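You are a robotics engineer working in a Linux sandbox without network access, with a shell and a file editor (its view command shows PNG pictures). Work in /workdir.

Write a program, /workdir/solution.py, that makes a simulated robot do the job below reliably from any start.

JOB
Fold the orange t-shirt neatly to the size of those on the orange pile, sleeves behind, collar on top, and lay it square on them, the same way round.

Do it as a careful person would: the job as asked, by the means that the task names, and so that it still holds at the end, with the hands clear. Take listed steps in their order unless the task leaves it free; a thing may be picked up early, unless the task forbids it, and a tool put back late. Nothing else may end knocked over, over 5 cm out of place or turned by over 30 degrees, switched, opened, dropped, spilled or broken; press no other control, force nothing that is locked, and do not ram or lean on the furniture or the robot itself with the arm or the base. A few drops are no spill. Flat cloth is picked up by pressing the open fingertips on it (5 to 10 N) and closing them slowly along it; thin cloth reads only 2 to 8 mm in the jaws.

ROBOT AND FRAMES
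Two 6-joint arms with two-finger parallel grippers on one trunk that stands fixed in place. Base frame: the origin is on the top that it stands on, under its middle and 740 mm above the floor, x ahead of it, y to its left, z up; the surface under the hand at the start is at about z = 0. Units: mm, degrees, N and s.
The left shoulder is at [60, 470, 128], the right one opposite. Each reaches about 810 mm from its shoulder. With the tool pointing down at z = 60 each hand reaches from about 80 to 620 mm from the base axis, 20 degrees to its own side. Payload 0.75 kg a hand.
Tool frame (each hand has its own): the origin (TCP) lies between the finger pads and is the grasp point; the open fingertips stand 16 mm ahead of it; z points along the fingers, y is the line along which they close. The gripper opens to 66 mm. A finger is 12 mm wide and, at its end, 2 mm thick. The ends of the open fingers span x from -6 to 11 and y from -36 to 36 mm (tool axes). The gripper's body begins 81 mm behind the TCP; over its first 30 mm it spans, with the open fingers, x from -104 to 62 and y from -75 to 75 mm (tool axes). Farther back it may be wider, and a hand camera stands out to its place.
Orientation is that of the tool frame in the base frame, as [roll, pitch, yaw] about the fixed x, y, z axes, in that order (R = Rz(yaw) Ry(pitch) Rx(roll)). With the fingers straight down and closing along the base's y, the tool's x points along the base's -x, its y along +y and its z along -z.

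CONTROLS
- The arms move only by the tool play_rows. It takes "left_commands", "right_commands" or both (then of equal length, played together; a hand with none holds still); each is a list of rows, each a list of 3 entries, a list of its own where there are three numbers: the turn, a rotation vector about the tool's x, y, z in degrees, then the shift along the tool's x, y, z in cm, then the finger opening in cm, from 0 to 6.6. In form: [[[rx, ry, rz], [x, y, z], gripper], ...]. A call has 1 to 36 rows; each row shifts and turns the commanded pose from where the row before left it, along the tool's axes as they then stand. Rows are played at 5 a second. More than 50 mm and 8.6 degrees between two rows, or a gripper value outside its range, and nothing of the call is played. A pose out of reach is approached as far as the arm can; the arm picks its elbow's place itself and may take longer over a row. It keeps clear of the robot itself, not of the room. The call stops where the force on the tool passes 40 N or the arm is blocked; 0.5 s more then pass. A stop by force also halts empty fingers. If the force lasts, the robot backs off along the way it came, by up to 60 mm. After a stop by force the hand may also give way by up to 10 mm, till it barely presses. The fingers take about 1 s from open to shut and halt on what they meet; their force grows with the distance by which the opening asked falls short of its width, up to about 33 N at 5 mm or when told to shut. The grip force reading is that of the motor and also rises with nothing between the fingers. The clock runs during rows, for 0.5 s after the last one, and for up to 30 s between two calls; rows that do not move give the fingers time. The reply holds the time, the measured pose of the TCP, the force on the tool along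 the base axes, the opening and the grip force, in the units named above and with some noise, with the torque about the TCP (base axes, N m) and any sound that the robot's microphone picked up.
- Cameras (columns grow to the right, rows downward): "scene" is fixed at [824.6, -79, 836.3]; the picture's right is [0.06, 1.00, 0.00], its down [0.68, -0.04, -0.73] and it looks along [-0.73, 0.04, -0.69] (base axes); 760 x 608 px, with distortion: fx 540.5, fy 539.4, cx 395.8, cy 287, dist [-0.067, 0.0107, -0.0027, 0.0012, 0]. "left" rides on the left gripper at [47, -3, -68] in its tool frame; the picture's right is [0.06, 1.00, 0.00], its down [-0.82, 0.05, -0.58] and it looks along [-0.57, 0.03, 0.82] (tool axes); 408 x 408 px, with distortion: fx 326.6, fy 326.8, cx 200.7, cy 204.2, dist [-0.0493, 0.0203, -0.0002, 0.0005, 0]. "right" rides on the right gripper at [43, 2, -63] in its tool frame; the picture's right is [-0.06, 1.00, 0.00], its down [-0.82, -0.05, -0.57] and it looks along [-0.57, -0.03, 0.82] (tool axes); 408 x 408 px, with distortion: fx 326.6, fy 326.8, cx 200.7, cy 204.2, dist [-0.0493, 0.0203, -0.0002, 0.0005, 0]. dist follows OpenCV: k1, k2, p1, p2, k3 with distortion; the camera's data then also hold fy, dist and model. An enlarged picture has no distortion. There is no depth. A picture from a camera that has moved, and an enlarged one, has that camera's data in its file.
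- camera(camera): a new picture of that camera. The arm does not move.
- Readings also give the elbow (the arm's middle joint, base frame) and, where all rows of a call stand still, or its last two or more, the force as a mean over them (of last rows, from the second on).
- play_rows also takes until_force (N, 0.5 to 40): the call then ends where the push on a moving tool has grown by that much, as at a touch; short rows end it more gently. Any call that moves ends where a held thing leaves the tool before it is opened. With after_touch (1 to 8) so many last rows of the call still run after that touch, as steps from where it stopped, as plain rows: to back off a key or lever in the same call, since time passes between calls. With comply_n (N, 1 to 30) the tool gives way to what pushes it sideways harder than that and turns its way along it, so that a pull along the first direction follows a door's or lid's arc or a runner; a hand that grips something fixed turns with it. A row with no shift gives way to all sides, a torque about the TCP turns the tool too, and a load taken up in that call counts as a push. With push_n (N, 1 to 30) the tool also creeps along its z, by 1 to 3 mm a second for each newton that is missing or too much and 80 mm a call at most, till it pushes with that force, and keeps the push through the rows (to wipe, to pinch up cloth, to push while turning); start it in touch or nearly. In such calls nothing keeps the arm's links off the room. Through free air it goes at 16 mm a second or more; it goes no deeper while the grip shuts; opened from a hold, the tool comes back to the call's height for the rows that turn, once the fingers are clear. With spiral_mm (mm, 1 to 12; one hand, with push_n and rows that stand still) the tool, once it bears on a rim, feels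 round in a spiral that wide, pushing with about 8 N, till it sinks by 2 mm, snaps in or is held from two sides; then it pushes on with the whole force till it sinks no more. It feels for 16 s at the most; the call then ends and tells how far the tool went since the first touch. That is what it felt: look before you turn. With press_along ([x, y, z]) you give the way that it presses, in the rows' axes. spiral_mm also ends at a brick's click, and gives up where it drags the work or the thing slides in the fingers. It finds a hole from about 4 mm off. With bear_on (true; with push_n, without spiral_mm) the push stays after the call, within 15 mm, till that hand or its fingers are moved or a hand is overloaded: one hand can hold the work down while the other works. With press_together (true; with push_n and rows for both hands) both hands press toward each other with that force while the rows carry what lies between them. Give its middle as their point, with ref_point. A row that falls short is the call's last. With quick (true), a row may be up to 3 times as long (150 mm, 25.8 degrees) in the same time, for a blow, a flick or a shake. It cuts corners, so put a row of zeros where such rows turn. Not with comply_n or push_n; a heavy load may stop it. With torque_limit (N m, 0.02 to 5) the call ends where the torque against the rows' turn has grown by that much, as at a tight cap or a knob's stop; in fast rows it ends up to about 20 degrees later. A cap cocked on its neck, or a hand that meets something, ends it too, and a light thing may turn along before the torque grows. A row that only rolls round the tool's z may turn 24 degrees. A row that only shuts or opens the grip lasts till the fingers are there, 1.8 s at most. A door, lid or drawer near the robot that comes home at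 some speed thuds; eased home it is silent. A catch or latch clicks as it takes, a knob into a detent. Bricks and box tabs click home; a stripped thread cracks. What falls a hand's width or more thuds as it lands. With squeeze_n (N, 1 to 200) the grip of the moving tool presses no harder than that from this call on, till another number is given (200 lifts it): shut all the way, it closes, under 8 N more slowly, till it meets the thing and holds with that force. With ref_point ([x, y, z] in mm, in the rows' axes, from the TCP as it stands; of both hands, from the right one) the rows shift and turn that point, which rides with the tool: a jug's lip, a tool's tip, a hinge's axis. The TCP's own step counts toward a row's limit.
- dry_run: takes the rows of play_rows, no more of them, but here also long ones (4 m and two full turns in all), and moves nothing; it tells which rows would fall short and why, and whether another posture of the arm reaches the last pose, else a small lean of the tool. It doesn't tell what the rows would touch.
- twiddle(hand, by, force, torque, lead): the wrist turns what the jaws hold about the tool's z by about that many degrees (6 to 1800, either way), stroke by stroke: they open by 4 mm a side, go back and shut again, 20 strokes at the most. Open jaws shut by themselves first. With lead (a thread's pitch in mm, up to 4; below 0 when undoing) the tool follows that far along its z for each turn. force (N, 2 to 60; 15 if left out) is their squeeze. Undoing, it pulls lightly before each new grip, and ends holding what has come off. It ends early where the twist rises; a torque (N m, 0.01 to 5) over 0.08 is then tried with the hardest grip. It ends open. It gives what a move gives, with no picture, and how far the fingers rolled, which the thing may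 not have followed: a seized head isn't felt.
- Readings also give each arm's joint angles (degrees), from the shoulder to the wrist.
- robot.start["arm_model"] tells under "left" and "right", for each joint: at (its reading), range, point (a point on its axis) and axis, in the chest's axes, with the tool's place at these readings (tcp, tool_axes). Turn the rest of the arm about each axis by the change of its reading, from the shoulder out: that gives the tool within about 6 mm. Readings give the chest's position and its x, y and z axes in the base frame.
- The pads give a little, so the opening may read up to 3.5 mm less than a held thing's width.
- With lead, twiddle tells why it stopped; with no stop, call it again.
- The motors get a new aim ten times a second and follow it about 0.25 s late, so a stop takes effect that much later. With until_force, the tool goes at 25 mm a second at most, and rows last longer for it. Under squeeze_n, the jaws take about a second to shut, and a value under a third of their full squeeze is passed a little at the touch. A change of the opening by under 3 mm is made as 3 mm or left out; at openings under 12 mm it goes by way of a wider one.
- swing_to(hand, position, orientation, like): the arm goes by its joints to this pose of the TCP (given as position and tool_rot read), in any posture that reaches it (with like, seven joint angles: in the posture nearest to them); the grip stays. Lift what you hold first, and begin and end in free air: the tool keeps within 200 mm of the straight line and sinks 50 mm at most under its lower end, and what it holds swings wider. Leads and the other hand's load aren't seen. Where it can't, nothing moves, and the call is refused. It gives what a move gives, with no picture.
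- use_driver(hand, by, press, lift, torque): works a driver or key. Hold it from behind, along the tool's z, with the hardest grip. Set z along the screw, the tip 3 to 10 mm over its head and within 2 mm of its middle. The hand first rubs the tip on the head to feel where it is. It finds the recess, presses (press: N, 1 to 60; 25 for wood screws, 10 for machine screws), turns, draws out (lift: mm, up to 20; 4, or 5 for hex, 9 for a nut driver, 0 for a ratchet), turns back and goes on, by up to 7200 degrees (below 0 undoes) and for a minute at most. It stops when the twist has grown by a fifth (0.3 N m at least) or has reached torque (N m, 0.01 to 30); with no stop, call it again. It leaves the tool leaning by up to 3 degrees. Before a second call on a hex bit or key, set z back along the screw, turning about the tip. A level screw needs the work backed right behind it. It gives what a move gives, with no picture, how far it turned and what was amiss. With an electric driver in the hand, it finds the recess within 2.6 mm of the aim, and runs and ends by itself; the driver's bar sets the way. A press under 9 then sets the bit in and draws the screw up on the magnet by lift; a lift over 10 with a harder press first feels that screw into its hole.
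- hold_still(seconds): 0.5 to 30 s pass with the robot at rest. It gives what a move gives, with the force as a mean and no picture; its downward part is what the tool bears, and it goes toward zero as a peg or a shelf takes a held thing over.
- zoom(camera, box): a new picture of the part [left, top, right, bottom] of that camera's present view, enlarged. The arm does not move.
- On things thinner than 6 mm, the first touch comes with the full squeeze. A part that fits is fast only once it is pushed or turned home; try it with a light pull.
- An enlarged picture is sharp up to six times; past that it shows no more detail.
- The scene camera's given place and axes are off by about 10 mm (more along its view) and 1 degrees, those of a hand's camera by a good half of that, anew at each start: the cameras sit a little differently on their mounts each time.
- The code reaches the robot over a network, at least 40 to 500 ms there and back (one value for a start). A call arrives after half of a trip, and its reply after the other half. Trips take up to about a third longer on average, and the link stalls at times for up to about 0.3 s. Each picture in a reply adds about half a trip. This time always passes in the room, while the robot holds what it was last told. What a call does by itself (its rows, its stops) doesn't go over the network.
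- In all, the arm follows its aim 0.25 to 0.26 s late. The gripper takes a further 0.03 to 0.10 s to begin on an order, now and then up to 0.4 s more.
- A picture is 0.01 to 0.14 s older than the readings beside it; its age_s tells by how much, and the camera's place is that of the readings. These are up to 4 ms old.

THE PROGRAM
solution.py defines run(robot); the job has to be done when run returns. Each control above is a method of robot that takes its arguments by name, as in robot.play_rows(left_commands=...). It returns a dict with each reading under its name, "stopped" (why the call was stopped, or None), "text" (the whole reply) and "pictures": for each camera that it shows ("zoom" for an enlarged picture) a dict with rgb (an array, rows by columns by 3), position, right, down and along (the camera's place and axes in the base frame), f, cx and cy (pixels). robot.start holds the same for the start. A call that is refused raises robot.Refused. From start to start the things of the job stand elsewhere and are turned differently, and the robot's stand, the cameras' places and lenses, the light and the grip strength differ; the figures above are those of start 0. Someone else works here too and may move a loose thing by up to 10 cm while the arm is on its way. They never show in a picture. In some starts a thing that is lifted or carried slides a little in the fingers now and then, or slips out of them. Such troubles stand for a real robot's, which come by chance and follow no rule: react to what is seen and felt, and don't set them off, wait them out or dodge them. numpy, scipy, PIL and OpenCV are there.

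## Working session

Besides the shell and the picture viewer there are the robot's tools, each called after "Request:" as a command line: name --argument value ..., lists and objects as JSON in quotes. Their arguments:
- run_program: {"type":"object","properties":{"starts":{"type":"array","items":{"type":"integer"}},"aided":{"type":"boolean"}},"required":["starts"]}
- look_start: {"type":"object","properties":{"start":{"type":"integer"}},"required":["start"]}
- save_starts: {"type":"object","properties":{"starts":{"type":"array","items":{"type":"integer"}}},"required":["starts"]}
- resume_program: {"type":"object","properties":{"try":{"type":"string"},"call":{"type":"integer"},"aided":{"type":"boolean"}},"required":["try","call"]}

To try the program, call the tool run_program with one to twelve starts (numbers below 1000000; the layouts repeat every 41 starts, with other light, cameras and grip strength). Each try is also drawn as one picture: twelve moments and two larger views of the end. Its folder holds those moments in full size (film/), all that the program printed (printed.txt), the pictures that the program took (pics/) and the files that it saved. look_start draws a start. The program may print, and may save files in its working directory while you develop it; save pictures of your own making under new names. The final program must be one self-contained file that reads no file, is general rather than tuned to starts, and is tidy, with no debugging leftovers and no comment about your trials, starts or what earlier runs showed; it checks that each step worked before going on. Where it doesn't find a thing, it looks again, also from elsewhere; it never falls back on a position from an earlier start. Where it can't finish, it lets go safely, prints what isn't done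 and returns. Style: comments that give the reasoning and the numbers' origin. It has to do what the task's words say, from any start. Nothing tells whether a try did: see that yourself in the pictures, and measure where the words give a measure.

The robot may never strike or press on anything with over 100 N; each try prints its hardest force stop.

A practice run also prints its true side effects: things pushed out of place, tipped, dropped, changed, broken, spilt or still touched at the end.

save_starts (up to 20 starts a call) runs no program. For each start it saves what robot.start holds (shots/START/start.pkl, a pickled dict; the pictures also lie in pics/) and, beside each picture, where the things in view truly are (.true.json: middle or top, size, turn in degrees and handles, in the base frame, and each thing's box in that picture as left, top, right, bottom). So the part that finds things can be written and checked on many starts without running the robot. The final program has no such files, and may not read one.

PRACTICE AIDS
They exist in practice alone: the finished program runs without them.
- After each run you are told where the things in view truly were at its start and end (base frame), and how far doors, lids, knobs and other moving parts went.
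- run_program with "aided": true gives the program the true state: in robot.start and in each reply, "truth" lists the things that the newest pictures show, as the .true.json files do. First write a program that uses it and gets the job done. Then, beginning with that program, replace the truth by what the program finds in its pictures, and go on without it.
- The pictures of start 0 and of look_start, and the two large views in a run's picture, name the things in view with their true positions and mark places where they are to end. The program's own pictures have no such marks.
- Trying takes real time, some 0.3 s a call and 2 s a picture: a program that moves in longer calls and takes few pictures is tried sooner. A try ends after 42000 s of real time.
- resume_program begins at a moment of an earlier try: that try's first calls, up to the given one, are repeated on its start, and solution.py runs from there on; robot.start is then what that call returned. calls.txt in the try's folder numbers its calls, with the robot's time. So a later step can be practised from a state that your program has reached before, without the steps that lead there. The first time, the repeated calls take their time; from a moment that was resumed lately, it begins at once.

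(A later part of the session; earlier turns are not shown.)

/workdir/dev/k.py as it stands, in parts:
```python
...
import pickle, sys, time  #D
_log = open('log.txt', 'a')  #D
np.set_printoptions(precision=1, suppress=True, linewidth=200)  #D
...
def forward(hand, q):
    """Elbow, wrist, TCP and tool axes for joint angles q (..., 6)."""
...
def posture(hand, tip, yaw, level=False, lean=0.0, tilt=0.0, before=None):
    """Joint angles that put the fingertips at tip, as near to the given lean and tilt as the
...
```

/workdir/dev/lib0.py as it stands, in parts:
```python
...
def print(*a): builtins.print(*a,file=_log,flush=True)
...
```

View /workdir/runs/048_start228/film.png

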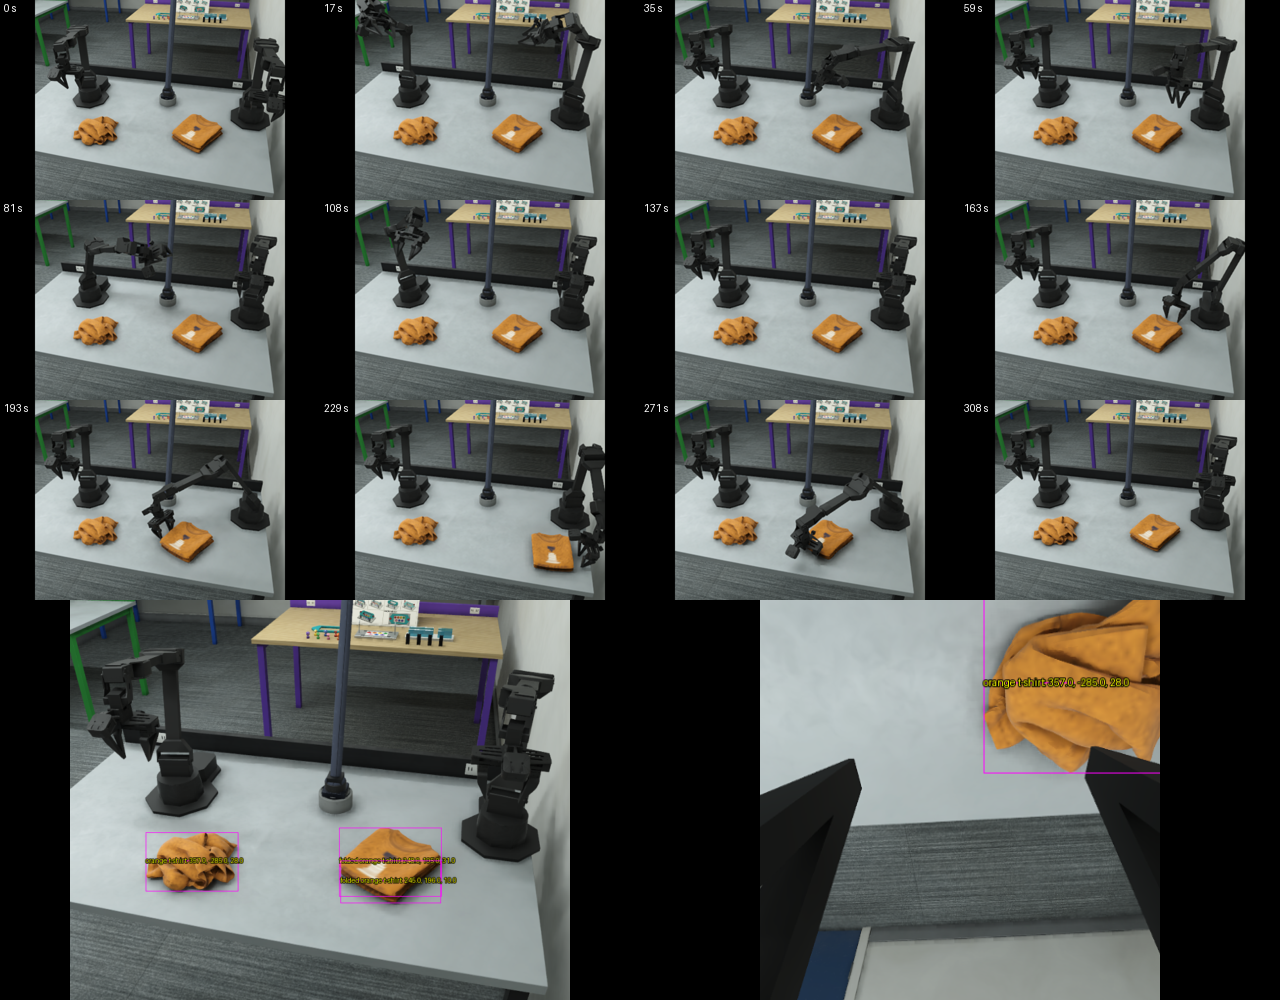

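```bash
cd /workdir/dev; grep -i "hardest" ../runs/047*/log.txt | cut -c1-250; cat a.py
```

```text
../runs/047_start239/log.txt:stops so far: 1, the hardest at 49 N
../runs/047_start240/log.txt:stops so far: 1, the hardest at 48 N


# ---------------------------------------------------------------------------
# Taking hold of cloth and carrying it
# ---------------------------------------------------------------------------

HOVER_Z = 85.0     # fingertips clear a heap
AIM_Z = 28.0       # here the lag of the soft joints is read and made up for
PRESS_Z = -3.0     # the cloth is met at 3 mm and the arm gives about 1 mm a newton: 5 to 10 N
PRESS_SLIDE = 5.0  # under that push the soft joints let the fingertips slide this far outward
FELT_MOST = 11.0   # the table is felt up to 7 mm higher than reckoned
LANDING_PACE = 16.0  # mm a row, for the last step down to the table
TOUCH_GAP = 5.0    # what the arm is not to touch, it keeps this far from
EMPTY = 1.0        # shut jaws read 0, and 2 to 8 mm with cloth


def solve_path(hand, way, skew, flip, level, give, hover_z):
    """(strain, postures) that hover over the way's first row and go through all its rows, or None.
    The jaws are alike both ways round; flip -1 is the way round opposite to the rows' heading."""
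    path, strains = [], []
    for *point, yaw, lean, tilt in [[*way[0, :2], way[0, 2] + hover_z, *way[0, 3:]], *way]:
        wish = (yaw + skew + 90 * (1 - flip), flip * lean, flip * tilt)
        # Giving way to stay near the last posture is safe only where that has a bound.
        before = path[-1] if path and give < 90 else None
        q = posture(hand, np.array(point), wish[0], level or len(path) < 2, *wish[1:], before)
        if q is None or (path and np.abs(q - path[-1]).max() > 110):
            return None
        strains.append(1 - forward(hand, q)[3][:, 2] @ tool_axes(*wish)[:, 2])
        if path and strains[-1] > 1 - np.cos(np.radians(give)):
            return None
        path.append(q)
    path = np.array(path)
    if not allowed(hand, np.vstack([between(a, b, 4) for a, b in zip(path, path[1:])]), leeway=5).all():
        return None
    return 3 * strains[1] + strains[-1] + np.mean(strains) + np.abs(path[:, 5]).max() / 1500 + abs(skew) / 100, path


def touches(hand, path, box, postures=slice(None), parts=slice(None)):
    """Whether these parts of the arm come too near to a box on the table, in these postures of the path."""
    centres = balls(hand, path[postures])[..., parts, :]
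    beyond = np.concatenate([np.abs(box.local(centres[..., :2])) - (box.length / 2, box.width / 2),
                             centres[..., 2:] - box.top], -1)
    return (distance(np.maximum(beyond, 0), 0) < BALL_RADII[parts] + TOUCH_GAP).any()


class Carry:
    """One grip with one or both hands, and the way that the fingertips go from there."""

    def __init__(self, ways, opening=44.0, pace=ROW_MM, skews=(0, 25, -25), level=False, give=180.0, hover_z=HOVER_Z,
                 boxes=()):
        """ways: for each hand rows of x, y, z, the heading of the ridge in its jaws, lean and tilt.
        skews: by how much the ridge may be turned where the arm could not reach otherwise.
        level: the tilt is kept all the way. give: by how many degrees the fingers may point otherwise.
        boxes: things to keep clear of, each as the arguments of touches after the postures."""
        self.ways = {hand: np.pad(way, ((0, 0), (0, 6 - way.shape[1]))) for hand, way in ways.items()}
        self.opening, self.pace = opening, pace
        self.footprint = None  # points round where the cloth will lie
        self.paths, self.strain = {}, np.inf
        choices = []
        for hand, way in self.ways.items():
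            found = []
            for skew in skews:
                if min((strain for strain, _ in found), default=1) > 0.6 or (len(ways) == 2 and len(skews) > 3):
                    found += filter(None, (solve_path(hand, way, skew, flip, level, give, hover_z) for flip in (1, -1)))
            found = [(strain, path) for strain, path in found if not any(touches(hand, path, *box) for box in boxes)]
            if not found:
                return
            choices.append(found)
        for chosen in sorted(product(*choices), key=lambda chosen: sum(strain for strain, _ in chosen)):
            paths = {hand: path for hand, (_, path) in zip(ways, chosen)}
            if len(ways) == 1 or arm_gap(paths) > ARM_GAP:
                self.paths, self.strain = paths, sum(strain for strain, _ in chosen)
                return

    @property
    def possible(self):
        return np.isfinite(self.strain)

    def postures(self, number):
        """Number 0 hovers, number 1 is at the first row."""
        return {hand: path[number] for hand, path in self.paths.items()}

    def __len__(self):
        return 1 + len(next(iter(self.ways.values())))


def easiest(carries):
    return min((carry for carry in carries if carry and carry.possible), key=lambda carry: carry.strain, default=None)


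def first_possible(costs, build, traits, tries=30):
    """The cheapest candidate that the arms can carry out. Those whose traits are less than 1
    from a failed one's would likely fail too, and so move down the list."""
    ranks = costs.copy()
    for _ in range(tries):
        number = np.argmin(ranks)
        if np.isinf(ranks[number]):
            break
        carry = build(number)
        if carry and carry.possible:
            carry.strain += costs[number] / 30
            return carry
        ranks[distance(traits, traits[number]) < 1] += 8
        ranks[number] = np.inf
    return None


def pinch_strain(hand, points, yaws):
    """For many points at once: by how much the hand must lean to pinch there; inf where it cannot."""
    leans = np.arange(-45.0, 46, 15)
    strain = np.full(len(points), np.inf)
    for flip in (0, 180):
        axes = tool_axes(np.asarray(yaws, float)[..., None] + flip, leans)
        good = reaches(hand, lifted(points, 0.0)[:, None], axes, 36)
        strain = np.minimum(strain, np.where(good, 3 - 3 * np.cos(np.radians(leans)), np.inf).min(1))
    return strain


def smooth(corners, spacing=70.0):
    """Rows along a polyline, no more than spacing mm and 45 degrees of heading apart."""
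    corners = np.array(corners, float)
    rows = [corners[0]]
    for a, b in zip(corners, corners[1:]):
        count = max(1, distance(a[:3], b[:3]) / spacing, np.abs(a - b)[3:4].sum() / 45)
        rows += list(between(a, b, int(np.ceil(count))))
    return np.array(rows)


def hover(arms, carry):
    hands = list(carry.paths)
    for hand in HANDS:
        if hand not in hands:
            arms.go_park(hand)
    for order in (hands, hands[::-1], hands):
        if all(arms.travel(hand, carry.paths[hand][0], carry.opening) for hand in order):
            return
        arms.go_park()
    raise Blocked('no way to the cloth')


def check_grip(arms, hands):
    if min(arms.width(hand) for hand in hands) < EMPTY:
        raise Blocked('no cloth in the fingers')


def shut(arms, postures):
    arms.play([(postures, 0.0, ROW_MM)])
    arms.holding = set(postures)
    check_grip(arms, postures)


def press_z(hand, q):
    """The arm is the stiffer the nearer to its foot it presses."""
    return np.interp(distance(fingertip(hand, q)[:2], SHOULDER[hand][:2]), [230, 420], [0, PRESS_Z])


def pinch(arms, carry):
    hover(arms, carry)
    down = carry.postures(1)
    over = {hand: shifted(hand, q, [0, 0, AIM_Z]) for hand, q in down.items()}
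    arms.play([(over, None, 30)])
    pressed = {}
    for hand, q in down.items():
        lag = np.clip(fingertip(hand, over[hand]) - arms.tip(hand), -10, 10)
        inward = unit(SHOULDER[hand][:2] - arms.tip(hand)[:2])
        pressed[hand] = shifted(hand, q, lag + [*PRESS_SLIDE * inward, press_z(hand, q)])
    arms.play([(pressed, None, 14)])
    shut(arms, pressed)
    log('pinched', [(h, arms.tip(h), fingertip(h, down[h]), arms.width(h)) for h in down])  #D


def follow(arms, carry, first=2, last=None):
    heights = np.min([way[:, 2] for way in carry.ways.values()], 0)
    arms.play([(carry.postures(number), None, carry.pace if heights[number - 1] > 16 else LANDING_PACE)
               for number in range(first, last or len(carry))])
    check_grip(arms, carry.paths)


def feel_table(arms, postures):
    """Sets the fingertips down where they should just meet the table, and tells how much higher they do."""
    over = {hand: shifted(hand, q, [0, 0, 22]) for hand, q in postures.items()}
    arms.play([(over, None, 20)])
    lags = {hand: np.clip(fingertip(hand, q) - arms.tip(hand), -10, 10) for hand, q in over.items()}
    arms.play([({hand: shifted(hand, q, lags[hand] + [0, 0, press_z(hand, q) + 1])
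                 for hand, q in postures.items()}, None, 10)])
    felt = {hand: (arms.tip(hand) - fingertip(hand, q))[2] for hand, q in postures.items()}
    log('  felt', felt)  #D
    if max(felt.values()) > FELT_MOST:
        raise Blocked('the fingertips came down on something')
    return felt


def glide(arms, stretches, rises, pace, most=(np.inf, np.inf), **limits):
    """Follows lists of postures, each hand higher by its rise. After each list the soft joints' lag
    is read and made up for. most: how far a hand may lag and ride up. Returns the last aims."""
    lags = {hand: np.array([0, 0, 2.0]) for hand in rises}
    for stretch in stretches:
        aims = [{hand: shifted(hand, q, lags[hand] + [0, 0, rises[hand]]) for hand, q in postures.items()}
                for postures in stretch]
        arms.play([(postures, None, pace) for postures in aims], **limits)
        for hand, q in stretch[-1].items():
            short = fingertip(hand, q) + [0, 0, rises[hand]] - arms.tip(hand)
            if np.hypot(*short[:2]) > most[0] or -short[2] > most[1]:
                raise Blocked('the fingertips are held up')
            lags[hand] += np.array([0.5, 0.5, 0.8]) * np.clip(short, -8, 8)
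    return aims[-1]


def let_go(arms, hands, opening, outs=None):
    """Opens a little, so as not to shove the cloth, draws the fingers out of it and rises.
    outs: each hand's way out; along its fingers if not given."""
    def next_step(postures, choices):
        postures = dict(postures)
        for hand, q in postures.items():
            postures[hand] = next((choice for choice in choices(hand, q) if allowed(hand, choice, 10)
                                   and arms.keeps_apart({**postures, hand: choice})), q)
        return postures

    def ways_out(hand, q):
        out = outs[hand] if outs else np.array([0, 0, 4]) - 26 * forward(hand, q)[3][:, 2]
        return [move(hand, q, part * out) for part in (1, 0.6) for move in (shifted, swung)]

    def ways_up(hand, q):
        # Where the arm is too short to rise straight, it swings up from the shoulder.
        return [shifted(hand, q, [0, 0, 65]), q - [0, 7, 0, 0, 0, 0], shifted(hand, q, [0, 0, 30])]

    here = {hand: arms.aim(hand) for hand in hands}
    free = next_step(here, ways_out)
    arms.holding = set()
    with suppress(Blocked):
        arms.play([(here, opening, ROW_MM)])
    with suppress(Blocked):
        arms.play([(free, None, 18), (next_step(free, ways_up), None, 30)])


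def pinch_and_carry(arms, carry):
    pinch(arms, carry)
    follow(arms, carry)
    let_go(arms, list(carry.paths), carry.opening - 16)


def release(arms, hands, opening):
    """Lets go. Cloth that a stopped move has left hanging might fall off the table, so one hand
    first takes it to the front of the robot and lowers it there."""
    hanging = [hand for hand in sorted(arms.holding) if arms.width(hand) > EMPTY and arms.tip(hand)[2] > 180]
    if hanging:
        keeper = max(hanging, key=arms.width)
        hands = [keeper]
        let_go(arms, [other(keeper)], opening)
        arms.go_park(other(keeper))
        for z in (380.0, 100.0):
            with suppress(Blocked):
                arms.travel(keeper, posture(keeper, np.array([220.0, 70 * SIDE[keeper], z]), -65.0 * SIDE[keeper]), 0.0)
    let_go(arms, hands, opening)


# ---------------------------------------------------------------------------
# Where there is room
# ---------------------------------------------------------------------------

TO_ROBOT = np.minimum(distance(GRID, 0) - POLE_FOOT_RADIUS,
                      np.min([distance(GRID, SHOULDER[hand][:2]) for hand in HANDS], 0) - ARM_FOOT_RADIUS)
EDGE_GAP = 10.0  # cloth that ends this far from the table's edge leaves a fingertip room to stand


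class Room:
    """The free part of the table."""

    def __init__(self, pile, far_edge):
        x, y = GRID[..., 0], GRID[..., 1]
        self.pile, self.far_edge = pile, far_edge
        self.to_ends = np.minimum.reduce([x + 70, y - FREE_Y[0] - WALL_GAP, FREE_Y[1] - WALL_GAP - y])
        self.to_edge = np.minimum(far_edge - x, self.to_ends)
        self.to_things = np.minimum(signed_distance(polygon_mask(pile.corners())) - 8, TO_ROBOT)
        self.clearance = np.minimum(self.to_things, self.to_edge)

    def can_pinch(self, point):
        """Whether both open fingertips find the table there."""
        return point[0] < self.far_edge - 16

    def crowding(self, points, margin=25.0):
        """How much points (..., n, 2) lack of their margin to anything."""
        return (np.maximum(margin - map_value(self.clearance, points), 0)**2).mean(-1)**0.5


def placings(step=30.0, angle_step=15.0):
    """A grid of places and headings on the table: the places, the headings and their unit vectors."""
    x, y, angle = (part.ravel() for part in np.meshgrid(
        np.arange(30.0, 620, step), np.arange(-420.0, 421, step), np.arange(0.0, 360, angle_step)))
    return np.c_[x, y], angle, directions_of(angle)


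def placed(shape, places, directions):
    """A shape (n, 2) at each of the places, its x along each of the directions."""
    lefts = directions[..., ::-1] * (-1, 1)
    return places[..., None, :] + shape[..., :1] * directions[..., None, :] + shape[..., 1:] * lefts[..., None, :]


def stretch(hand, points, easy=570.0):
    """How far points lie beyond where the hand reaches with its fingers about down."""
    far = distance(points, SHOULDER[hand][:2])
    return np.maximum(far - easy, 0) + np.maximum(230 - far, 0)
```

```bash
cd /workdir/dev; cat m.py
```

```text
# ---------------------------------------------------------------------------
# The job
# ---------------------------------------------------------------------------

PILE_TOP = 42.0                    # two shirts, pressed flat
FOLDED_Z, FOLDED_TOP = 15.0, 36.0  # the height of a folded shirt's outline, and of its top
FLAT_ENOUGH = 24.0                 # mm of flaws that the folds hide
SIZE_MM, STRAY_MM = 20.0, 14.0     # the job allows 25 mm for size and edges and 15 for what sticks out
ASKEW = 8.0                        # degrees at which the shirt's corners are SIZE_MM off the pile's
PLEATED = 0.33                     # with this much of the print hidden there is a pleat; two looks differ by half of it
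ROUNDED = 3.0                      # seen from above, the pile's rounded edges make it this much too small
HOME_MM, HOME_DEGREES = 20.0, 9.0  # the pile is back in its place; well inside what the job allows
WORN = {'hem': 4, 'across': 3, 'cuffs': 3, 'front': 2, 'ends': 4, 'apex': 3, 'missed': 3}  # lays of a kind in vain
PILE_SPARE = 220.0                 # the table goes on this far beyond the middle of a pile
ROUNDS, GRIPS = 6, 70              # how often the folding is begun, and cloth is gripped, at the most


class GiveUp(Exception):
    """The job cannot be finished."""


class Misfolded(Exception):
    """The shirt has to be spread anew."""


class Job:
    def __init__(self, robot):
        self.arms = Arms(robot)
        self.eyes = Eyes(robot, self.arms)
        self.folds = Folds()
        self.pile = self.room = self.far_edge = None
        self.home = None               # where the pile lay before it was first pushed
        self.table = self.mask = None  # the newest map of the shirt, and where it covers the table, if it does
        self.grips_left = GRIPS
        self.looks = 0  #D

    # --- Finding things

    def survey(self):
        """A map of all the table in front of the robot."""
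        x, y = GRID[..., 0], GRID[..., 1]
        front = (x > 0) & (x < 700) & (np.abs(y) < 520) & (TO_ROBOT > 30)
        self.arms.go_park()
        table = TableMap([self.eyes.take('scene')], z=FEATURE_Z)
        return self.eyes.fill(table, lambda seen: front | grown(seen.orange, 30), 8)

    def calibrate(self):
        """Finds the joints' and cameras' errors from many views of the cloth, then the pile and the
        table's edge. Returns the shirt's outline."""
        for seed in range(4):
            table = self.survey()
            centres = [middle_of(mask) for mask in pieces(table.orange, neck=35)]
            views = list(table.views)
            for hand in HANDS if centres else ():
                self.arms.go_park(other(hand))
                views += self.eyes.varied_views(hand, centres, 9 + 2 * seed, 7 * seed)
            pairs = matched_rays(views, centres)
            if not pairs:
                continue
            errors, gaps = fit_errors(views, pairs)
            log('calibrated', len(gaps), np.median(gaps), errors)  #D
            # A good fit has thousands of pairs of rays, which meet within a millimetre.
            if len(gaps) < 600 or np.median(gaps) > 1.5:
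                continue
            self.eyes.errors = errors
            self.arms.offset = {hand: errors[hand][:6] for hand in HANDS}
            views = [view.correct(errors) for view in views]
            pile, others = find_pile(TableMap(views, z=FEATURE_Z))
            if pile and others:
                self.far_edge = TableMap(views, z=0.0).far_edge()
                pile.top = PILE_TOP
                self.set_pile(pile)
                return outline(others[0])
        raise GiveUp('the pile and the loose shirt were not both found')

    def set_pile(self, pile):
        if self.home is None:
            FREE_Y[:] = np.percentile([*FREE_Y, pile.centre[1] + np.sign(pile.centre[1]) * (PILE_SPARE + WALL_GAP)],
                                      [0, 100])
        self.pile, self.room = pile, Room(pile, self.far_edge)
        log('pile', pile.pose, '%.0f x %.0f' % (pile.width, pile.length), 'edge', self.far_edge, self.true_pile())  #D
    #D
    def true_pile(self):  #D
        return [np.array([*t['centre'][:2], wrap(t['yaw'] + 90.0)]) for t in self.arms.reply.get('truth', []) if 'folded' in t['name']]  #D

    def see_stack(self, expected, shirt=None):
        """The stack that is nearest to where it is expected, its map and its mask. shirt: a mask to leave out."""
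        near = polygon_mask(expected.corners(margin=30))
        off_shirt = np.ones_like(near) if shirt is None else ~grown(shirt, 8)
        self.arms.go_park()
        table = TableMap(z=expected.top - 10)
        for region, squarest in ((near, 0.7), (self.room.to_edge > 0, 0.7), (near, 0.0)):
            self.eyes.fill(table, lambda seen: (region | grown(seen.orange & off_shirt, 20)) & (TO_ROBOT > 20), 4)
            found = [mask for mask in pieces(table.orange & off_shirt, neck=35) if squareness(mask) > squarest]
            if found:
                self.note('pile', table, centre=expected.centre)  #D
                mask = closed(min(found, key=lambda mask: distance(middle_of(mask), expected.centre)))
                shown = print_place(table, mask)
                return Stack.around(mask, shown[1] if shown else expected.up, expected.top), table, mask
        raise GiveUp('the pile is not to be seen')

    def measure_pile(self, expected):
        """Finds the pile anew, from straight above; a push or someone else may have moved it."""
        seen = self.see_stack(expected, self.mask)[0]
        log('  seen', seen.pose, '%.0f x %.0f' % (seen.width, seen.length), 'expected', expected.pose)  #D
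        self.set_pile(seen if self.home is None else expected.at(seen.pose))
    #D
    def note(self, tag, table, **more):  #D
        self.looks += 1  #D
        dump('look%02d' % self.looks, dict(views=[v.__dict__ for v in table.views], pile=self.pile.__dict__, home=self.home and self.home.__dict__, free=FREE_Y, edge=self.far_edge, errors=self.eyes.errors, truth=self.arms.reply.get('truth'), commanded=self.arms.commanded, clock=self.arms.reply['clock'], marks=getattr(self, 'marks', []), tag=tag, z=table.z, **more))  #D
        log('LOOK', self.looks, tag, len(table.views), 't', self.arms.reply['clock'], time.strftime('%H:%M'), [(t['centre'], t.get('top_z'), t.get('lies_open')) for t in self.arms.reply.get('truth', []) if 'neck' in t])  #D

    def find_shirt(self, expected, z=CLOTH_Z):
        """Maps the shirt, which is expected round these points of the table. Tells whether it was seen."""
        near = grown(hull_of(expected), 20)
        off_pile = ~polygon_mask(self.pile.corners(margin=14))
        free = (self.room.to_things > 10) & (self.room.to_edge > -40)
        self.arms.go_park()
        table = TableMap(z=z, pile=self.pile)
        for region in (near, free):
            self.eyes.fill(table, lambda seen: free & (region | grown(seen.orange & off_pile, 30)), 6)
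            if found := pieces(table.orange & off_pile):
                self.table, self.mask = table, found[0]
                self.note(getattr(self, 'tag', ''), table)  #D
                return True
        return False

    def pile_strayed(self):
        """Cloth along most of a side of the pile may be the pile itself, moved by someone. Tells whether it is."""
        beside = polygon_mask(self.pile.corners(margin=30)) & ~polygon_mask(self.pile.corners(margin=14))
        if area(beside & self.table.orange) < 1600:
            return False
        seen = self.see_stack(self.pile)[0]
        log('  STRAYED?', seen.pose, seen.width, seen.length)  #D
        alike = max(abs(seen.width - self.pile.width), abs(seen.length - self.pile.length)) < 15
        if not alike or distance(seen.corners(), self.pile.corners()).max() < 15:
            return False
        self.set_pile(self.pile.at(seen.pose))
        return True

    def look(self, expected, z=CLOTH_Z):
        if not self.find_shirt(expected, z) or (self.pile_strayed() and not self.find_shirt(expected, z)):
            raise GiveUp('the shirt is not to be seen')

    # --- Handling

    def attempt(self, moves, carry):
        """Runs moves, which grip, carry and let go; lets go whatever happens. Tells whether all went as planned."""
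        self.grips_left -= 1
        if self.grips_left < 0:
            raise GiveUp('too many tries')
        log('CARRY', self.tag, '%.2f' % carry.strain, {h: (w[0, :4], w[-1, :4]) for h, w in carry.ways.items()})  #D
        self.marks = [w[i, :2] for w in carry.ways.values() for i in (0, -1)]  #D
        try:
            moves(self.arms, carry)
            return True
        except Blocked:
            log('BLOCKED', sys.exception())  #D
            release(self.arms, list(carry.paths), min(carry.opening - 16, 40))
            return False

    def carry_out(self, carry, z=CLOTH_Z):
        """Pinches, carries, lets go and looks."""
        done = self.attempt(pinch_and_carry, carry)
        self.look(carry.footprint if done and carry.footprint is not None else outline(self.mask), z)
        return done

    # --- The pile

    def slide_pile(self, arrived, plan_haul, most):
        """Pushes the pile, and looks after each push, until arrived(pile). Tells whether it did."""
        haul = None
        for _ in range(most):
            if arrived(self.pile):
                return True
            self.home = self.home or self.pile
            t0 = time.time()  #D
            haul = haul or plan_haul()
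            carry = haul.next_push(self.pile)
            log('PUSH', carry and list(carry.paths), '%.1f s' % (time.time() - t0))  #D
            if carry is None:
                return False
            try:
                push(self.arms, carry)
            except Blocked:
                log('BLOCKED', sys.exception())  #D
                let_go(self.arms, list(carry.paths), FULLY_OPEN)
            self.measure_pile(self.pile.at(carry.leads_to))
        return arrived(self.pile)

    def off_home(self, poses):
        """Below 1 where the pile is back in its place."""
        return np.maximum(distance(poses[..., :2], self.home.centre) / HOME_MM,
                          np.abs(wrap(poses[..., 2] - self.home.pose[2])) / HOME_DEGREES)

    def haul_home(self, pile, shirt=None):
        return Haul(self.room, pile, shirt, lambda poses: np.where(self.off_home(poses) < 0.9, self.off_home(poses), np.inf))

    def haul_to(self, stack):
        """To where the folded shirt can be laid on the pile, with the way home in mind."""
        home = self.haul_home(self.pile.raised(FOLDED_TOP))
        return Haul(self.room, self.pile, stack,
                    lambda poses: transfer_costs(stack, self.pile, poses) + home.remaining(poses) / 2)

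    def make_room(self):
        """Slides the pile off the place where the shirt is to lie flat."""
        place = fold_place(self.room)
        to_shirt = signed_distance(hull_of(place.unfolded(PATTERN)))

        def gaps(poses):
            return map_value(to_shirt, placed(self.pile.rim(), poses[..., :2], directions_of(poses[..., 2]))).min(-1)

        def haul_aside():
            onward = self.haul_to(folded_at(place, self.pile))
            return Haul(self.room, self.pile, box_round(self.mask), lambda poses: np.where(
                gaps(poses) > 24, onward.remaining(poses) + np.maximum(60 - gaps(poses), 0) / 40, np.inf))

        self.slide_pile(lambda pile: gaps(pile.pose) > 14, haul_aside, most=8)

    def return_pile(self):
        if self.home is None:
            return
        self.slide_pile(lambda pile: self.off_home(pile.pose) < 1.25,
                        lambda: self.haul_home(self.pile, box_round(self.mask)), most=26)
        log('  HOME', '%.2f' % self.off_home(self.pile.pose), self.home.pose, self.pile.pose)  #D
        if self.off_home(self.pile.pose) > 2:
            raise GiveUp('the pile is not back in its place')
        seen, _, mask = self.see_stack(self.pile, self.mask)
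        log('  END %.0f x %.0f sticks %.0f' % (seen.width, seen.length, sticking_out(seen, mask)))  #D
        if (max(seen.width - self.pile.width, seen.length - self.pile.length) > 2 * SIZE_MM
                or sticking_out(seen, mask) > STRAY_MM):
            raise GiveUp('the shirts of the pile do not lie square on each other')

    # --- Spreading

    def spread(self):
        """Lays the shirt out until it is flat, front down and where it can be folded. Returns how it lies."""
        last, kinds = None, []
        while True:
            self.make_room()
            marks = [middle_of(mark) if area(mark) > least else None
                     for mark, least in zip(print_marks(self.table, self.mask), (400, 150))]
            kind = kinds[-1] if kinds else None
            if kind == 'hem':
                place = fold_place(self.room)
                flat = tracked(fit_lie(self.mask, [[*place.origin, place.angle]], self.far_edge),
                               self.mask, (1, -1), self.far_edge)
                log('  flat? flaws %.0f' % flaws(flat, self.mask, self.far_edge), flat.unfolded(np.zeros(2)), flat.angle, marks)  #D
                if marks[0] is not None:
                    last.side = -last.side
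                elif flaws(flat, self.mask, self.far_edge) < FLAT_ENOUGH:
                    return flat
            # What has been tried again and again is left out, so that the shirt gets hung up anew.
            worn = {each for each, most in WORN.items() if kinds.count(each) >= most}
            carry = None
            if not worn:
                lie = self.folds.lie(self.mask)
                front = facing(lie, marks, kind in ('cuffs', 'hem', 'across'))
                log('  area %.0f match %.2f front %d marks %s' % (area(self.mask) / 1000, lie.match, front, marks))  #D
                # What two lays by the hem have not smoothed is a fold in the hem itself.
                by_hem = kinds[-2:] != ['hem', 'hem']
                if by_hem and kind in ('hem', 'across'):
                    carry = self.lay_by_hem(self.hem_again(last), last.side)
                if not carry and lie.match > 0.84:
                    corners = by_hem and self.corner_grips(lie, [(HEM, HEM_GRIP, 1), (HEM, HEM_GRIP, -1)], within=60)
                    carry = self.lay_by_hem(corners, front) or self.lay_by_cuffs(lie, front) or self.lay_by_diagonal(lie)
                if not carry and kind == 'ends':
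                    carry = self.lay_by_apex()
                if not carry and kinds:
                    carry = self.lay_by_ends()
            if not carry:
                carry, kinds = self.hang(last if kind == 'hang' else None), []
            self.tag = carry.kind  #D
            kinds.append(carry.kind if self.carry_out(carry) else 'missed')
            last = carry

    def hem_again(self, last):
        """The grips at the hem's corners, which the last lay has left on top and in front; None if they are not there."""
        grips = []
        for released, opposite in zip(last.released, last.released[::-1]):
            aside = unit(released - opposite)
            outward = unit(last.direction + aside)
            corner = corner_near(self.mask, released + 24 * outward, outward)
            if distance(corner, released) > 70:
                return None
            grips.append(corner - HEM_GRIP[0] * last.direction - (HEM - HEM_GRIP)[1] * aside)
        return grips

    def lay_by_hem(self, grips, side):
        """side: toward which side of the grips' line the hands must lead for the front to end down."""
        if not grips:
            return None
        lays = Lays(self.room, grips, 2 * HEM_GRIP[1] + 6, HEM_DROP, (side,), HEM_OPENING)
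        return named('hem', lays.onto(fold_place(self.room))) or named('across', lays.crosswise())

    def corner_grips(self, lie, corners, within=np.inf):
        """The grips at two corners of the pattern, each given as (corner, grip, side); None unless both
        lie free and are seen within so many mm of their places."""
        found = [corner_grip(lie, self.mask, mirrored(corner, side), mirrored(grip, side)) for corner, grip, side in corners]
        free = all(lie.is_free(mirrored(corner, side)) for corner, _, side in corners)
        return [grip for grip, _ in found] if free and all(off < within for _, off in found) else None

    def lay_by_cuffs(self, lie, front):
        """Hung by its cuffs, the shirt lets its hem's corners fall free."""
        cuffs = self.corner_grips(lie, [(CUFF_TOP, CUFF_GRIP, 1), (CUFF_TOP, CUFF_GRIP, -1)])
        if cuffs is None:
            return None
        # Where a cuff is folded back onto its shoulder, the end of that fold is the better grip.
        ends = [tip_near(self.mask, end)[0] for end in farthest_pair(self.mask)]
        choices = [[cuff] + [end for end in ends if distance(end, cuff) < 130] for cuff in cuffs]
        cuffs = max(product(*choices), key=lambda pair: min(lie.span(pair), 400))
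        span = min(lie.span(cuffs), 2 * CUFF_GRIP[1]) - 4
        carry = named('cuffs', Lays(self.room, cuffs, span, CUFF_DROP, (-front,)).anywhere(hem_turn=0))
        if carry and carry.strain < CROWDED:
            return carry
        # Front up is the second choice, since the next lay then leaves the hem's very edge turned over.
        return easiest([carry, named('front', Lays(self.room, cuffs, span, CUFF_DROP, (front,)).anywhere(hem_turn=180))])

    def lay_by_diagonal(self, lie):
        """A hem corner and the far cuff bring the other cuff out."""
        for side in () if nearly_flat(self.mask) else (1, -1):
            ends = self.corner_grips(lie, [(HEM, CORNER_GRIP, side), (CUFF_TOP, CUFF_GRIP, -side)])
            if carry := ends and Lays(self.room, ends, 480.0, ENDS_DROP).anywhere():
                return named('ends', carry)
        return None

    def lay_by_ends(self):
        """Laid in a line, the shirt has a hem corner at one end and the far cuff at the other."""
        ends = farthest_pair(self.mask)
        if distance(*ends) < 455 or nearly_flat(self.mask):
            return None
        grips = [tip_near(self.mask, end)[0] for end in ends]
        apart_now = distance(*grips)
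        return named('ends', Lays(self.room, grips, max(min(apart_now + 35, 485), apart_now + 5), ENDS_DROP).anywhere())

    def lay_by_apex(self):
        """Laid by its ends, the shirt is a triangle. The hem runs from the more pointed end to the apex."""
        pointed, blunt = sorted(farthest_pair(self.mask), key=lambda end: area(self.mask & (distance(GRID, end) < 110)))
        points = outline(self.mask)
        points = points[np.abs(distance(points, pointed) - 270) < 70]
        if not len(points) or nearly_flat(self.mask):
            return None
        heights = np.abs((points - pointed) @ left_of(unit(blunt - pointed)))
        if heights.max() < 110:
            return None
        apex = points[heights.argmax()]
        # A sleeve often lies on the apex itself, so the hem is pinched a little short of it.
        grips = [tip_near(self.mask, pointed)[0], tip_near(self.mask, apex + 22 * unit(pointed - apex), 24.0)[0]]
        apart_now = distance(*grips)
        return named('apex', Lays(self.room, grips, np.clip(270, apart_now + 5, apart_now + 35), HEM_DROP).anywhere())

    def hang(self, last):
        """Hangs the shirt up by what stands out most; after such a lay that is the end that trailed."""
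        points = outline(self.mask)[::4]
        points = points[self.room.can_pinch(points.T)]
        away_from = next(iter(last.ways.values()))[-1, :2] if last else middle_of(self.mask)
        tried = []
        for point in points[np.argsort(-distance(points, away_from))]:
            if all(distance(point, earlier) > 50 for earlier in tried):
                tried.append(point)
                if carry := plan_line(self.room, *tip_near(self.mask, point)):
                    return named('hang', carry)
        raise GiveUp('the shirt is out of reach')

    # --- Folding

    def fold_side(self, lie, side, open_sides, shift):
        """Folds one side onto the back, shift farther out than usual. Returns the Lie, which may have moved."""
        def line_at(x):
            return self.pile.width / 2 - SIDE_INSET + shift - HEM_TAPER * (SLEEVE_X - x) / (SLEEVE_X - HEM_BITE)

        for _ in range(5):
            corner = lie.unfolded(np.array([120.0, side * min(side_edges(lie, self.mask, side, [120])[0] - 25, 130)]))
            hem_x = 120 - edge_at(self.mask, corner, -lie.up) + HEM_BITE
            stations = np.r_[np.arange(hem_x - 12, 235, 12), np.arange(245.0, 360, 12)]
            over = side_edges(lie, self.mask, side, stations) - line_at(stations) - np.where(stations < 150, 8, 0)
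            if not open_sides:
                # A strip that has been drawn aside as a whole does not stick out.
                over -= np.clip(line_at(stations) - side_edges(lie, self.mask, -side, stations), 0, 25)
            log('  side', side, 'hem_x %.0f' % hem_x, lie.unfolded(np.zeros(2)), '%.1f' % lie.angle, 'over', over.round())  #D
            grips = []
            for part, usual in ((stations < 240, hem_x), (stations > 240, SLEEVE_X)):
                if over[part].max() > STICKS_OUT:
                    x = (usual if np.interp(usual, stations, over) > 0.6 * over[part].max()
                         else stations[part][over[part].argmax()])
                    reach = side_edges(lie, self.mask, side, [x])[0]
                    # A small flap springs back unless it is taken well over.
                    grips.append((x, reach, min(2 * line_at(x) + SIDE_LOOP - max(reach, HEM[1] * (reach > 130)),
                                                reach - 65)))
            if not grips:
                return lie
            carry = plan_side_fold(lie, side, grips, self.pile) or plan_side_fold(lie, side, grips[-1:], self.pile)
            if carry is None:
                break
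            self.tag = 'side%+d' % side  #D
            log('  grips', np.array(grips))  #D
            self.carry_out(carry)
            lie = tracked(lie, self.mask, open_sides, self.far_edge)
        raise Misfolded

    def fold(self, lie):
        """Folds both sides onto the back and the collar's half over the hem."""
        # A fold draws the shirt toward its side, so the side that is nearer to the middle goes first.
        first = -1 if lie.unfolded(np.zeros(2))[1] > 0 else 1
        lie = self.fold_side(lie, first, (-first,), 0.0)
        narrow = self.pile.width / 2 - SIDE_INSET - np.median(side_edges(lie, self.mask, first, [250, 280, 310, 340]))
        lie = self.fold_side(lie, -first, (), np.clip(0.7 * narrow, -10, 10))
        self.fold_across(self.draw_in(along_strip(lie, self.mask)))

    def draw_in(self, lie):
        """On a shallow table the shoulders hang over the edge, where they cannot be pinched."""
        overhang = lie.unfolded(np.array([SHOULDER_X, 0.0]))[0] - self.far_edge
        if overhang < 4:
            return lie
        for spare in EDGE_GAP * np.array([2, 2, 3, 4]):
            carry = plan_draw_in(lie, self.mask, overhang + spare, self.pile)
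            if carry is None:
                break
            self.tag = 'draw'  #D
            log('  overhang %.0f' % overhang)  #D
            self.carry_out(carry)
            end = shoulder_edges(lie, self.mask).mean(0)
            if lie.unfolded(end)[0] - self.far_edge < 4:
                return tracked(Lie(*(lie.origin + (end[0] - SHOULDER_X) * lie.up), lie.angle), self.mask, (), self.far_edge)
            lie = along_strip(lie, self.mask)
        raise Misfolded

    def fold_across(self, lie):
        for _ in range(3):
            lie = along_strip(lie, self.mask)
            edges = shoulder_edges(lie, self.mask)
            log('  shoulders', edges[:, 0], lie.unfolded(np.zeros(2)), '%.1f' % lie.angle, *[side_edges(lie, self.mask, s, [50, 120, 190, 250, 300, 350, 390]) for s in (1, -1)], edges[:, 1])  #D
            # What stands out beyond the other shoulder is the collar's tip, too thin to hold.
            on_table = (self.far_edge - EDGE_GAP - lie.unfolded(np.zeros(2))[0]) / lie.up[0]
            edges[:, 0] = np.minimum(edges[:, 0], min(edges[:, 0].min() + 10, on_table))
            carry = edges[:, 0].min() > SHOULDER_X - 40 and plan_cross_fold(lie, edges, self.pile)
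            if not carry:
                break
            self.tag = 'cross'  #D
            carry.footprint = folded_at(lie, self.pile).corners()
            if self.carry_out(carry, FOLDED_Z):
                return
        raise Misfolded

    def folded_shirt(self, lenience):
        """The folded shirt on the table, if it is neat: of the pile's size, the print in its middle, the collar smooth."""
        self.mask = closed(self.mask)
        stack = printed_stack(self.table, self.mask)
        if stack is None:
            raise Misfolded
        chest = print_place(self.table, self.mask)[0]
        along, off_middle = stack.local(chest)
        # A smooth neckline dips about 11 mm below the collar's tips; a puckered one, twice that.
        dip = stack.length / 2 - along - edge_at(self.mask, chest, stack.up)
        misfit = np.array([stack.width - self.pile.width, stack.length - self.pile.length]) - ROUNDED
        flaw = max(np.abs([*misfit, off_middle, dip]).max() / SIZE_MM, sticking_out(stack, self.mask) / STRAY_MM)
        log('  dip %.0f' % dip, 'dark from collar end %.0f' % (stack.length / 2 - stack.local(middle_of(print_marks(self.table, self.mask)[1]))[0]))  #D
        log('  folded %.0f x %.0f sticks %.0f square %.2f flaw %.2f' % (stack.width, stack.length, sticking_out(stack, self.mask), squareness(self.mask), flaw), stack.pose, 'print', stack.local(print_place(self.table, self.mask)[0]))  #D
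        planned = folded_at(fold_place(self.room), self.pile)
        if flaw > lenience or distance(stack.corners(), planned.corners()).max() > 100:
            raise Misfolded
        stack.top = FOLDED_TOP
        return stack

    # --- Onto the pile

    def put_on_pile(self, stack, lenience):
        """Brings the pile within reach and lays the folded shirt on it. Tells whether it lies well there."""
        def planned(pile):
            return pile.gaps(pile.pose, stack) > 12 and plan_transfer(stack, self.mask, pile)

        self.measure_pile(self.pile)
        self.slide_pile(planned, partial(self.haul_to, stack), most=14)
        carry, middle, whole_print = planned(self.pile), middle_of(self.mask), print_area(self.table, self.mask)
        if not carry:
            raise Misfolded
        self.tag = 'again'  #D
        self.look(stack.corners(), FOLDED_Z)
        log('  moved', middle_of(closed(self.mask)) - middle, 'gap %.0f' % self.pile.gaps(self.pile.pose, stack))  #D
        if distance(middle_of(closed(self.mask)), middle) > 9:
            return False
        self.tag = 'transfer'  #D
        done = self.attempt(transfer, carry)
        if done:
            pat(self.arms, self.pile)
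        higher = self.pile.raised(FOLDED_TOP)
        laid, table, mask = self.see_stack(higher)
        edges = np.abs(self.pile.local(laid.centre)) + np.abs([laid.length - higher.length, laid.width - higher.width]) / 2
        hidden = 1 - print_area(table, mask) / whole_print
        flaw = max(edges.max() / (SIZE_MM + ROUNDED), sticking_out(laid, mask) / STRAY_MM,
                   abs(wrap(laid.pose[2] - higher.pose[2])) / ASKEW, hidden / PLEATED)
        log('  hidden %.2f' % hidden)  #D
        log('  LAID flaw %.2f %.0f x %.0f sticks %.0f' % (flaw, laid.width, laid.length, sticking_out(laid, mask)), self.pile.local(laid.centre), '%.1f' % wrap(laid.pose[2] - higher.pose[2]))  #D
        if done and flaw < lenience:
            self.mask = None
            self.set_pile(higher.at(laid.pose))
            return True
        self.home = self.home or self.pile
        if done or not self.find_shirt(np.vstack([stack.corners(), outline(mask)]), FOLDED_Z):
            self.take_off_pile()
        self.measure_pile(self.pile)
        return False

    def take_off_pile(self):
        """Lifts the shirt off the pile by a shoulder, and lays it on the table."""
        for side in (1, -1):
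            shoulder = self.pile.point(np.array([self.pile.length / 2 - 45, side * 50.0]))
            if carry := plan_line(self.room, shoulder, heading(self.pile.up) + 90, self.pile.top + 8):
                self.tag = 'off'  #D
                self.attempt(pinch_and_carry, carry)
                if self.find_shirt(carry.footprint):
                    return
        self.mask = None
        raise GiveUp('the shirt does not lie neatly on the pile')

    def fold_onto_pile(self):
        self.look(self.calibrate())
        self.measure_pile(self.pile)
        if fold_place(self.room).unfolded(np.array([SLEEVE_X, 0.0]))[0] > self.far_edge - EDGE_GAP:
            raise GiveUp('the table is too shallow to lay the shirt flat in front of the robot')
        # In the last round a nearly neat shirt on the pile is better than none.
        for lenience in [1.0] * (ROUNDS - 1) + [1.5]:
            with suppress(Misfolded):
                self.fold(self.spread())
                while not self.put_on_pile(self.folded_shirt(lenience), lenience):
                    continue
                if lenience > 1:
                    print('The shirt is on the pile, but may not be quite neat.')
                return
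            log('MISFOLDED')  #D
        raise GiveUp('the shirt would not fold neatly')


def named(kind, carry):
    if carry:
        carry.kind = kind
    return carry


def run(robot):
    job = Job(robot)
    for step in (job.fold_onto_pile, job.return_pile):
        try:
            step()
        except GiveUp as reason:
            log('GIVE UP', reason)  #D
            print('Not done:', reason)
    job.arms.go_park()
```

```bash
cd /workdir/dev; ls ../runs/048_start228/film; cat z.py; cat y.py
```

```text
00_0s.png
01_17s.png
02_35s.png
03_59s.png
04_81s.png
05_108s.png
06_137s.png
07_163s.png
08_193s.png
09_229s.png
10_271s.png
11_308s.png


def run(robot):
    job = Job(robot)
    job.look(job.calibrate())
    job.measure_pile(job.pile)
    global let_go
    plain = let_go
    def let_go(arms, hands, opening, outs=None):
        if outs is None:
            for camera in (*hands, 'scene'):
                robot.camera(camera=camera)
        plain(arms, hands, opening, outs)
    job.make_room()
    with suppress(GiveUp):
        job.return_pile()
    job.arms.go_park()


# ---------------------------------------------------------------------------
# Looking
# ---------------------------------------------------------------------------

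class Outlooks:
    """Many postures in which a hand's camera looks down at the table."""

    def __init__(self, hand, arms, picture):
        tcp, axes = arms.read_pose(hand)
        view = View(picture, hand, {})
        mount, mount_axes = (view.position - tcp) @ axes, axes.T @ view.axes
        x, y, z, bearing, slant, roll = np.random.default_rng(0).uniform(
            (40, -200, 270, 0, 0, 0), (680, 480, 600, 360, 42, 360), (24000, 6)).T
        places = np.c_[x, SIDE[hand] * y, z]
        camera_axes = turn(2, bearing) @ turn(1, 180 - slant) @ turn(2, roll)
        tool = camera_axes @ mount_axes.T
        q = inverse(hand, places - tool @ mount, tool)
        good = np.nonzero((q[:, 2] > 34) & (q[:, 4] > 22) & (np.abs(q[:, 3]) < 85) & (np.abs(q[:, 5]) < 150))[0]
        # No look is worth an elbow that swings out toward a wall.
        elbow_out = SIDE[hand] * (forward(hand, q[good])[0] - SHOULDER[hand])[:, 1]
        good = good[allowed(hand, q[good]) & (fingertip(hand, q[good])[:, 2] > 180) & (elbow_out < 35)]
        self.joints, self.places, self.axes = q[good], places[good], camera_axes[good]

    def quality(self, points):
        """How well each posture shows each point: 0 where hidden, up to 1 from straight above."""
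        rays = points - self.places[:, None]
        x, y, depth = np.moveaxis(rays @ self.axes, -1, 0)
        x, y = x / np.maximum(depth, 1), y / np.maximum(depth, 1)
        # The picture spans 0.62 focal lengths to each side; the rest is left for the pose's errors.
        shown = (np.maximum(np.abs(x), np.abs(y)) < 0.56) & ~behind_fingers(1.15 * x, y + 0.04)
        return shown * (-unit(rays)[..., 2])**2


class Eyes:
    def __init__(self, robot, arms):
        self.robot, self.arms = robot, arms
        self.errors = {camera: np.zeros(12) for camera in CAMERAS}
        self.outlooks = {hand: Outlooks(hand, arms, robot.start['pictures'][hand]) for hand in HANDS}

    def take(self, camera):
        readings = {hand: self.arms.read_joints(hand) for hand in HANDS}
        return View(self.robot.camera(camera=camera)['pictures'][camera], camera, readings).correct(self.errors)

    def take_from(self, hand, q):
        """A picture from this posture, or None if the arm cannot get there."""
        if self.arms.route(hand, q) is None:
            self.arms.go_park(other(hand))
        with suppress(Blocked):
            if self.arms.travel(hand, q):
                # The picture is up to 0.14 s older than the camera's place, so the arm has to be at rest.
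                self.arms.play([({hand: q}, None, ROW_MM)])
                return self.take(hand)
        return None

    def ranked_outlooks(self, points):
        """(score, hand, posture), best first; a short way there counts a little."""
        points = points[::1 + len(points) // 120]
        found = []
        for hand in HANDS:
            outlooks = self.outlooks[hand]
            shown = outlooks.quality(points).mean(1)
            scores = shown * (1 - np.abs(outlooks.joints - self.arms.aim(hand)).max(1) / 1500)
            found += [(scores[i], hand, outlooks.joints[i]) for i in np.argsort(-scores)[:6] if shown[i] > 0]
        return sorted(found, key=lambda entry: -entry[0])

    def view_of(self, points):
        """A new picture that shows as much of these points as one picture can, or None."""
        for _, hand, q in self.ranked_outlooks(points):
            if view := self.take_from(hand, q):
                return view
        return None

    def fill(self, table, wanted, most):
        """Adds views to the map until the cells that wanted(table) asks for are seen well."""
        for _ in range(most):
            missing = grown(wanted(table) & ~table.well_seen, -4)
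            if area(missing) < 200:
                break
            view = self.view_of(lifted(GRID[missing], table.z))
            if view is None:
                break
            table.add(view)
            if area(missing & table.well_seen) < 0.1 * area(missing):
                break
        return table

    def varied_views(self, hand, centres, count, seed):
        """Views of the cloth from postures as unlike each other as can be, which tells the errors apart."""
        outlooks = self.outlooks[hand]
        ring = np.array([70 * toward(angle) for angle in range(0, 360, 45)])
        shown = [(outlooks.quality(lifted(centre + ring, FEATURE_Z)) > 0.45).all(1)
                 & (distance(outlooks.places, lifted(centre, FEATURE_Z)) < 520) for centre in centres]
        candidates = outlooks.joints[np.any(shown, 0)]
        if not len(candidates):
            return []
        scaled = candidates / (candidates.std(0) + 5)
        chosen = [seed % len(candidates)]
        while len(chosen) < count:
            chosen.append(int(np.argmax(distance(scaled[:, None], scaled[chosen]).min(1))))
        views = []
        while chosen:
            nearest = min(chosen, key=lambda i: np.abs(candidates[i] - self.arms.aim(hand)).max())
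            chosen.remove(nearest)
            views.append(self.take_from(hand, candidates[nearest]))
        self.arms.go_park(hand)
        return [view for view in views if view]


def other(hand):
    return HANDS[hand == 'left']
```

```bash
cd /workdir/dev; cat build.sh strip.sh; cat > t50.py <<'E'
import numpy as np, sys
exec(open('k.py').read().replace("_log = open('log.txt', 'a')","_log=sys.stdout"))
for tip in ([130,270.9,121.5],[130,270,23],[128,269,1.5],[156,262,4],[220,222,4]):
  for flip in (1,-1):
    yaw=152.3-180+ 90*(1-flip)
    q=posture('left',np.array(tip,float),yaw,True,16*flip)
    if q is not None:
        e,w,_,_=forward('left',q); print(tip,flip,q,e,w)
E
python t50.py; ls ../runs/048_start228/pics | head; cat ../runs/048_start228/pics/*003*.json | head -40
```

```text
#!/bin/bash
# usage: build.sh files...   (concatenates into solution.py)
cd /workdir/dev; cat "$@" > ../solution.py; python -m py_compile ../solution.py && wc -l ../solution.py
#!/bin/bash
# the final program: the dev files without their debug lines
cd /workdir/dev; cat k.py v.py c.py y.py p.py s.py a.py g.py f.py u.py w.py m.py | grep -v '#D$' > ${1:-../solution.py}; python -m py_compile ${1:-../solution.py} && wc -l ${1:-../solution.py}; python lint.py
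[130, 270.9, 121.5] 1 [-82.6 -32.9 138.7  13.4  66.  -59.5] [ 45.4 581.9 412.3] [ 82.7 295.7 330.5]
[130, 270.9, 121.5] -1 [-79.1 -31.2 137.1   8.4  68.1 125.8] [ 40.3 572.9 415.4] [ 94.7 289.5 333.5]
[130, 270, 23] 1 [-83.6 -20.6 152.1  20.3  41.2 -70.4] [ 54.4 519.9 429.8] [ 79.5 296.5 231. ]
[130, 270, 23] -1 [-71.2 -14.6 145.1   0.   49.5 136.5] [ 54.1 487.2 433.4] [127.8 271.2 238.7]
[128, 269, 1.5] 1 [-84.3 -15.9 154.   23.5  35.2 -75.1] [ 57.5 494.8 432.9] [ 77.5 295.5 209.5]
[128, 269, 1.5] -1 [-75.6 -12.9 149.4   5.7  40.3 127.8] [ 57.7 478.9 433.8] [109.1 278.9 216.2]
[156, 262, 4] 1 [-75.9 -14.1 151.6  21.8  33.5 -65.6] [ 56.3 484.8 433.5] [105.5 288.5 212. ]
[156, 262, 4] -1 [-72.2 -12.6 149.1  11.7  36.9 126.5] [ 57.8 477.  433.8] [120.7 280.6 216. ]
[220, 222, 4] 1 [-63.7  -3.3 140.2  18.1  31.3 -50.6] [ 78.6 432.4 431. ] [169.5 248.5 212. ]
[220, 222, 4] -1 [-64.4  -3.7 141.   18.6  31.  128.3] [ 77.3 434.  431.3] [165.2 250.8 210.7]
000_left.json
000_left.png
000_right.json
000_right.png
000_scene.json
000_scene.png
003_scene.json
003_scene.png
006_left.json
006_left.png
{"position": [1257.8, 283.8, 876.6], "right": [-0.2195, 0.9756, 0.0], "down": [0.5229, 0.1176, -0.8442], "along": [-0.8236, -0.1853, -0.536], "f": 801.9, "cx": 395.8, "cy": 287.0, "fy": 800.2, "dist": [-0.067, 0.0107, -0.0027, 0.0012, 0], "model": "radial", "age_s": 0.09}
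```

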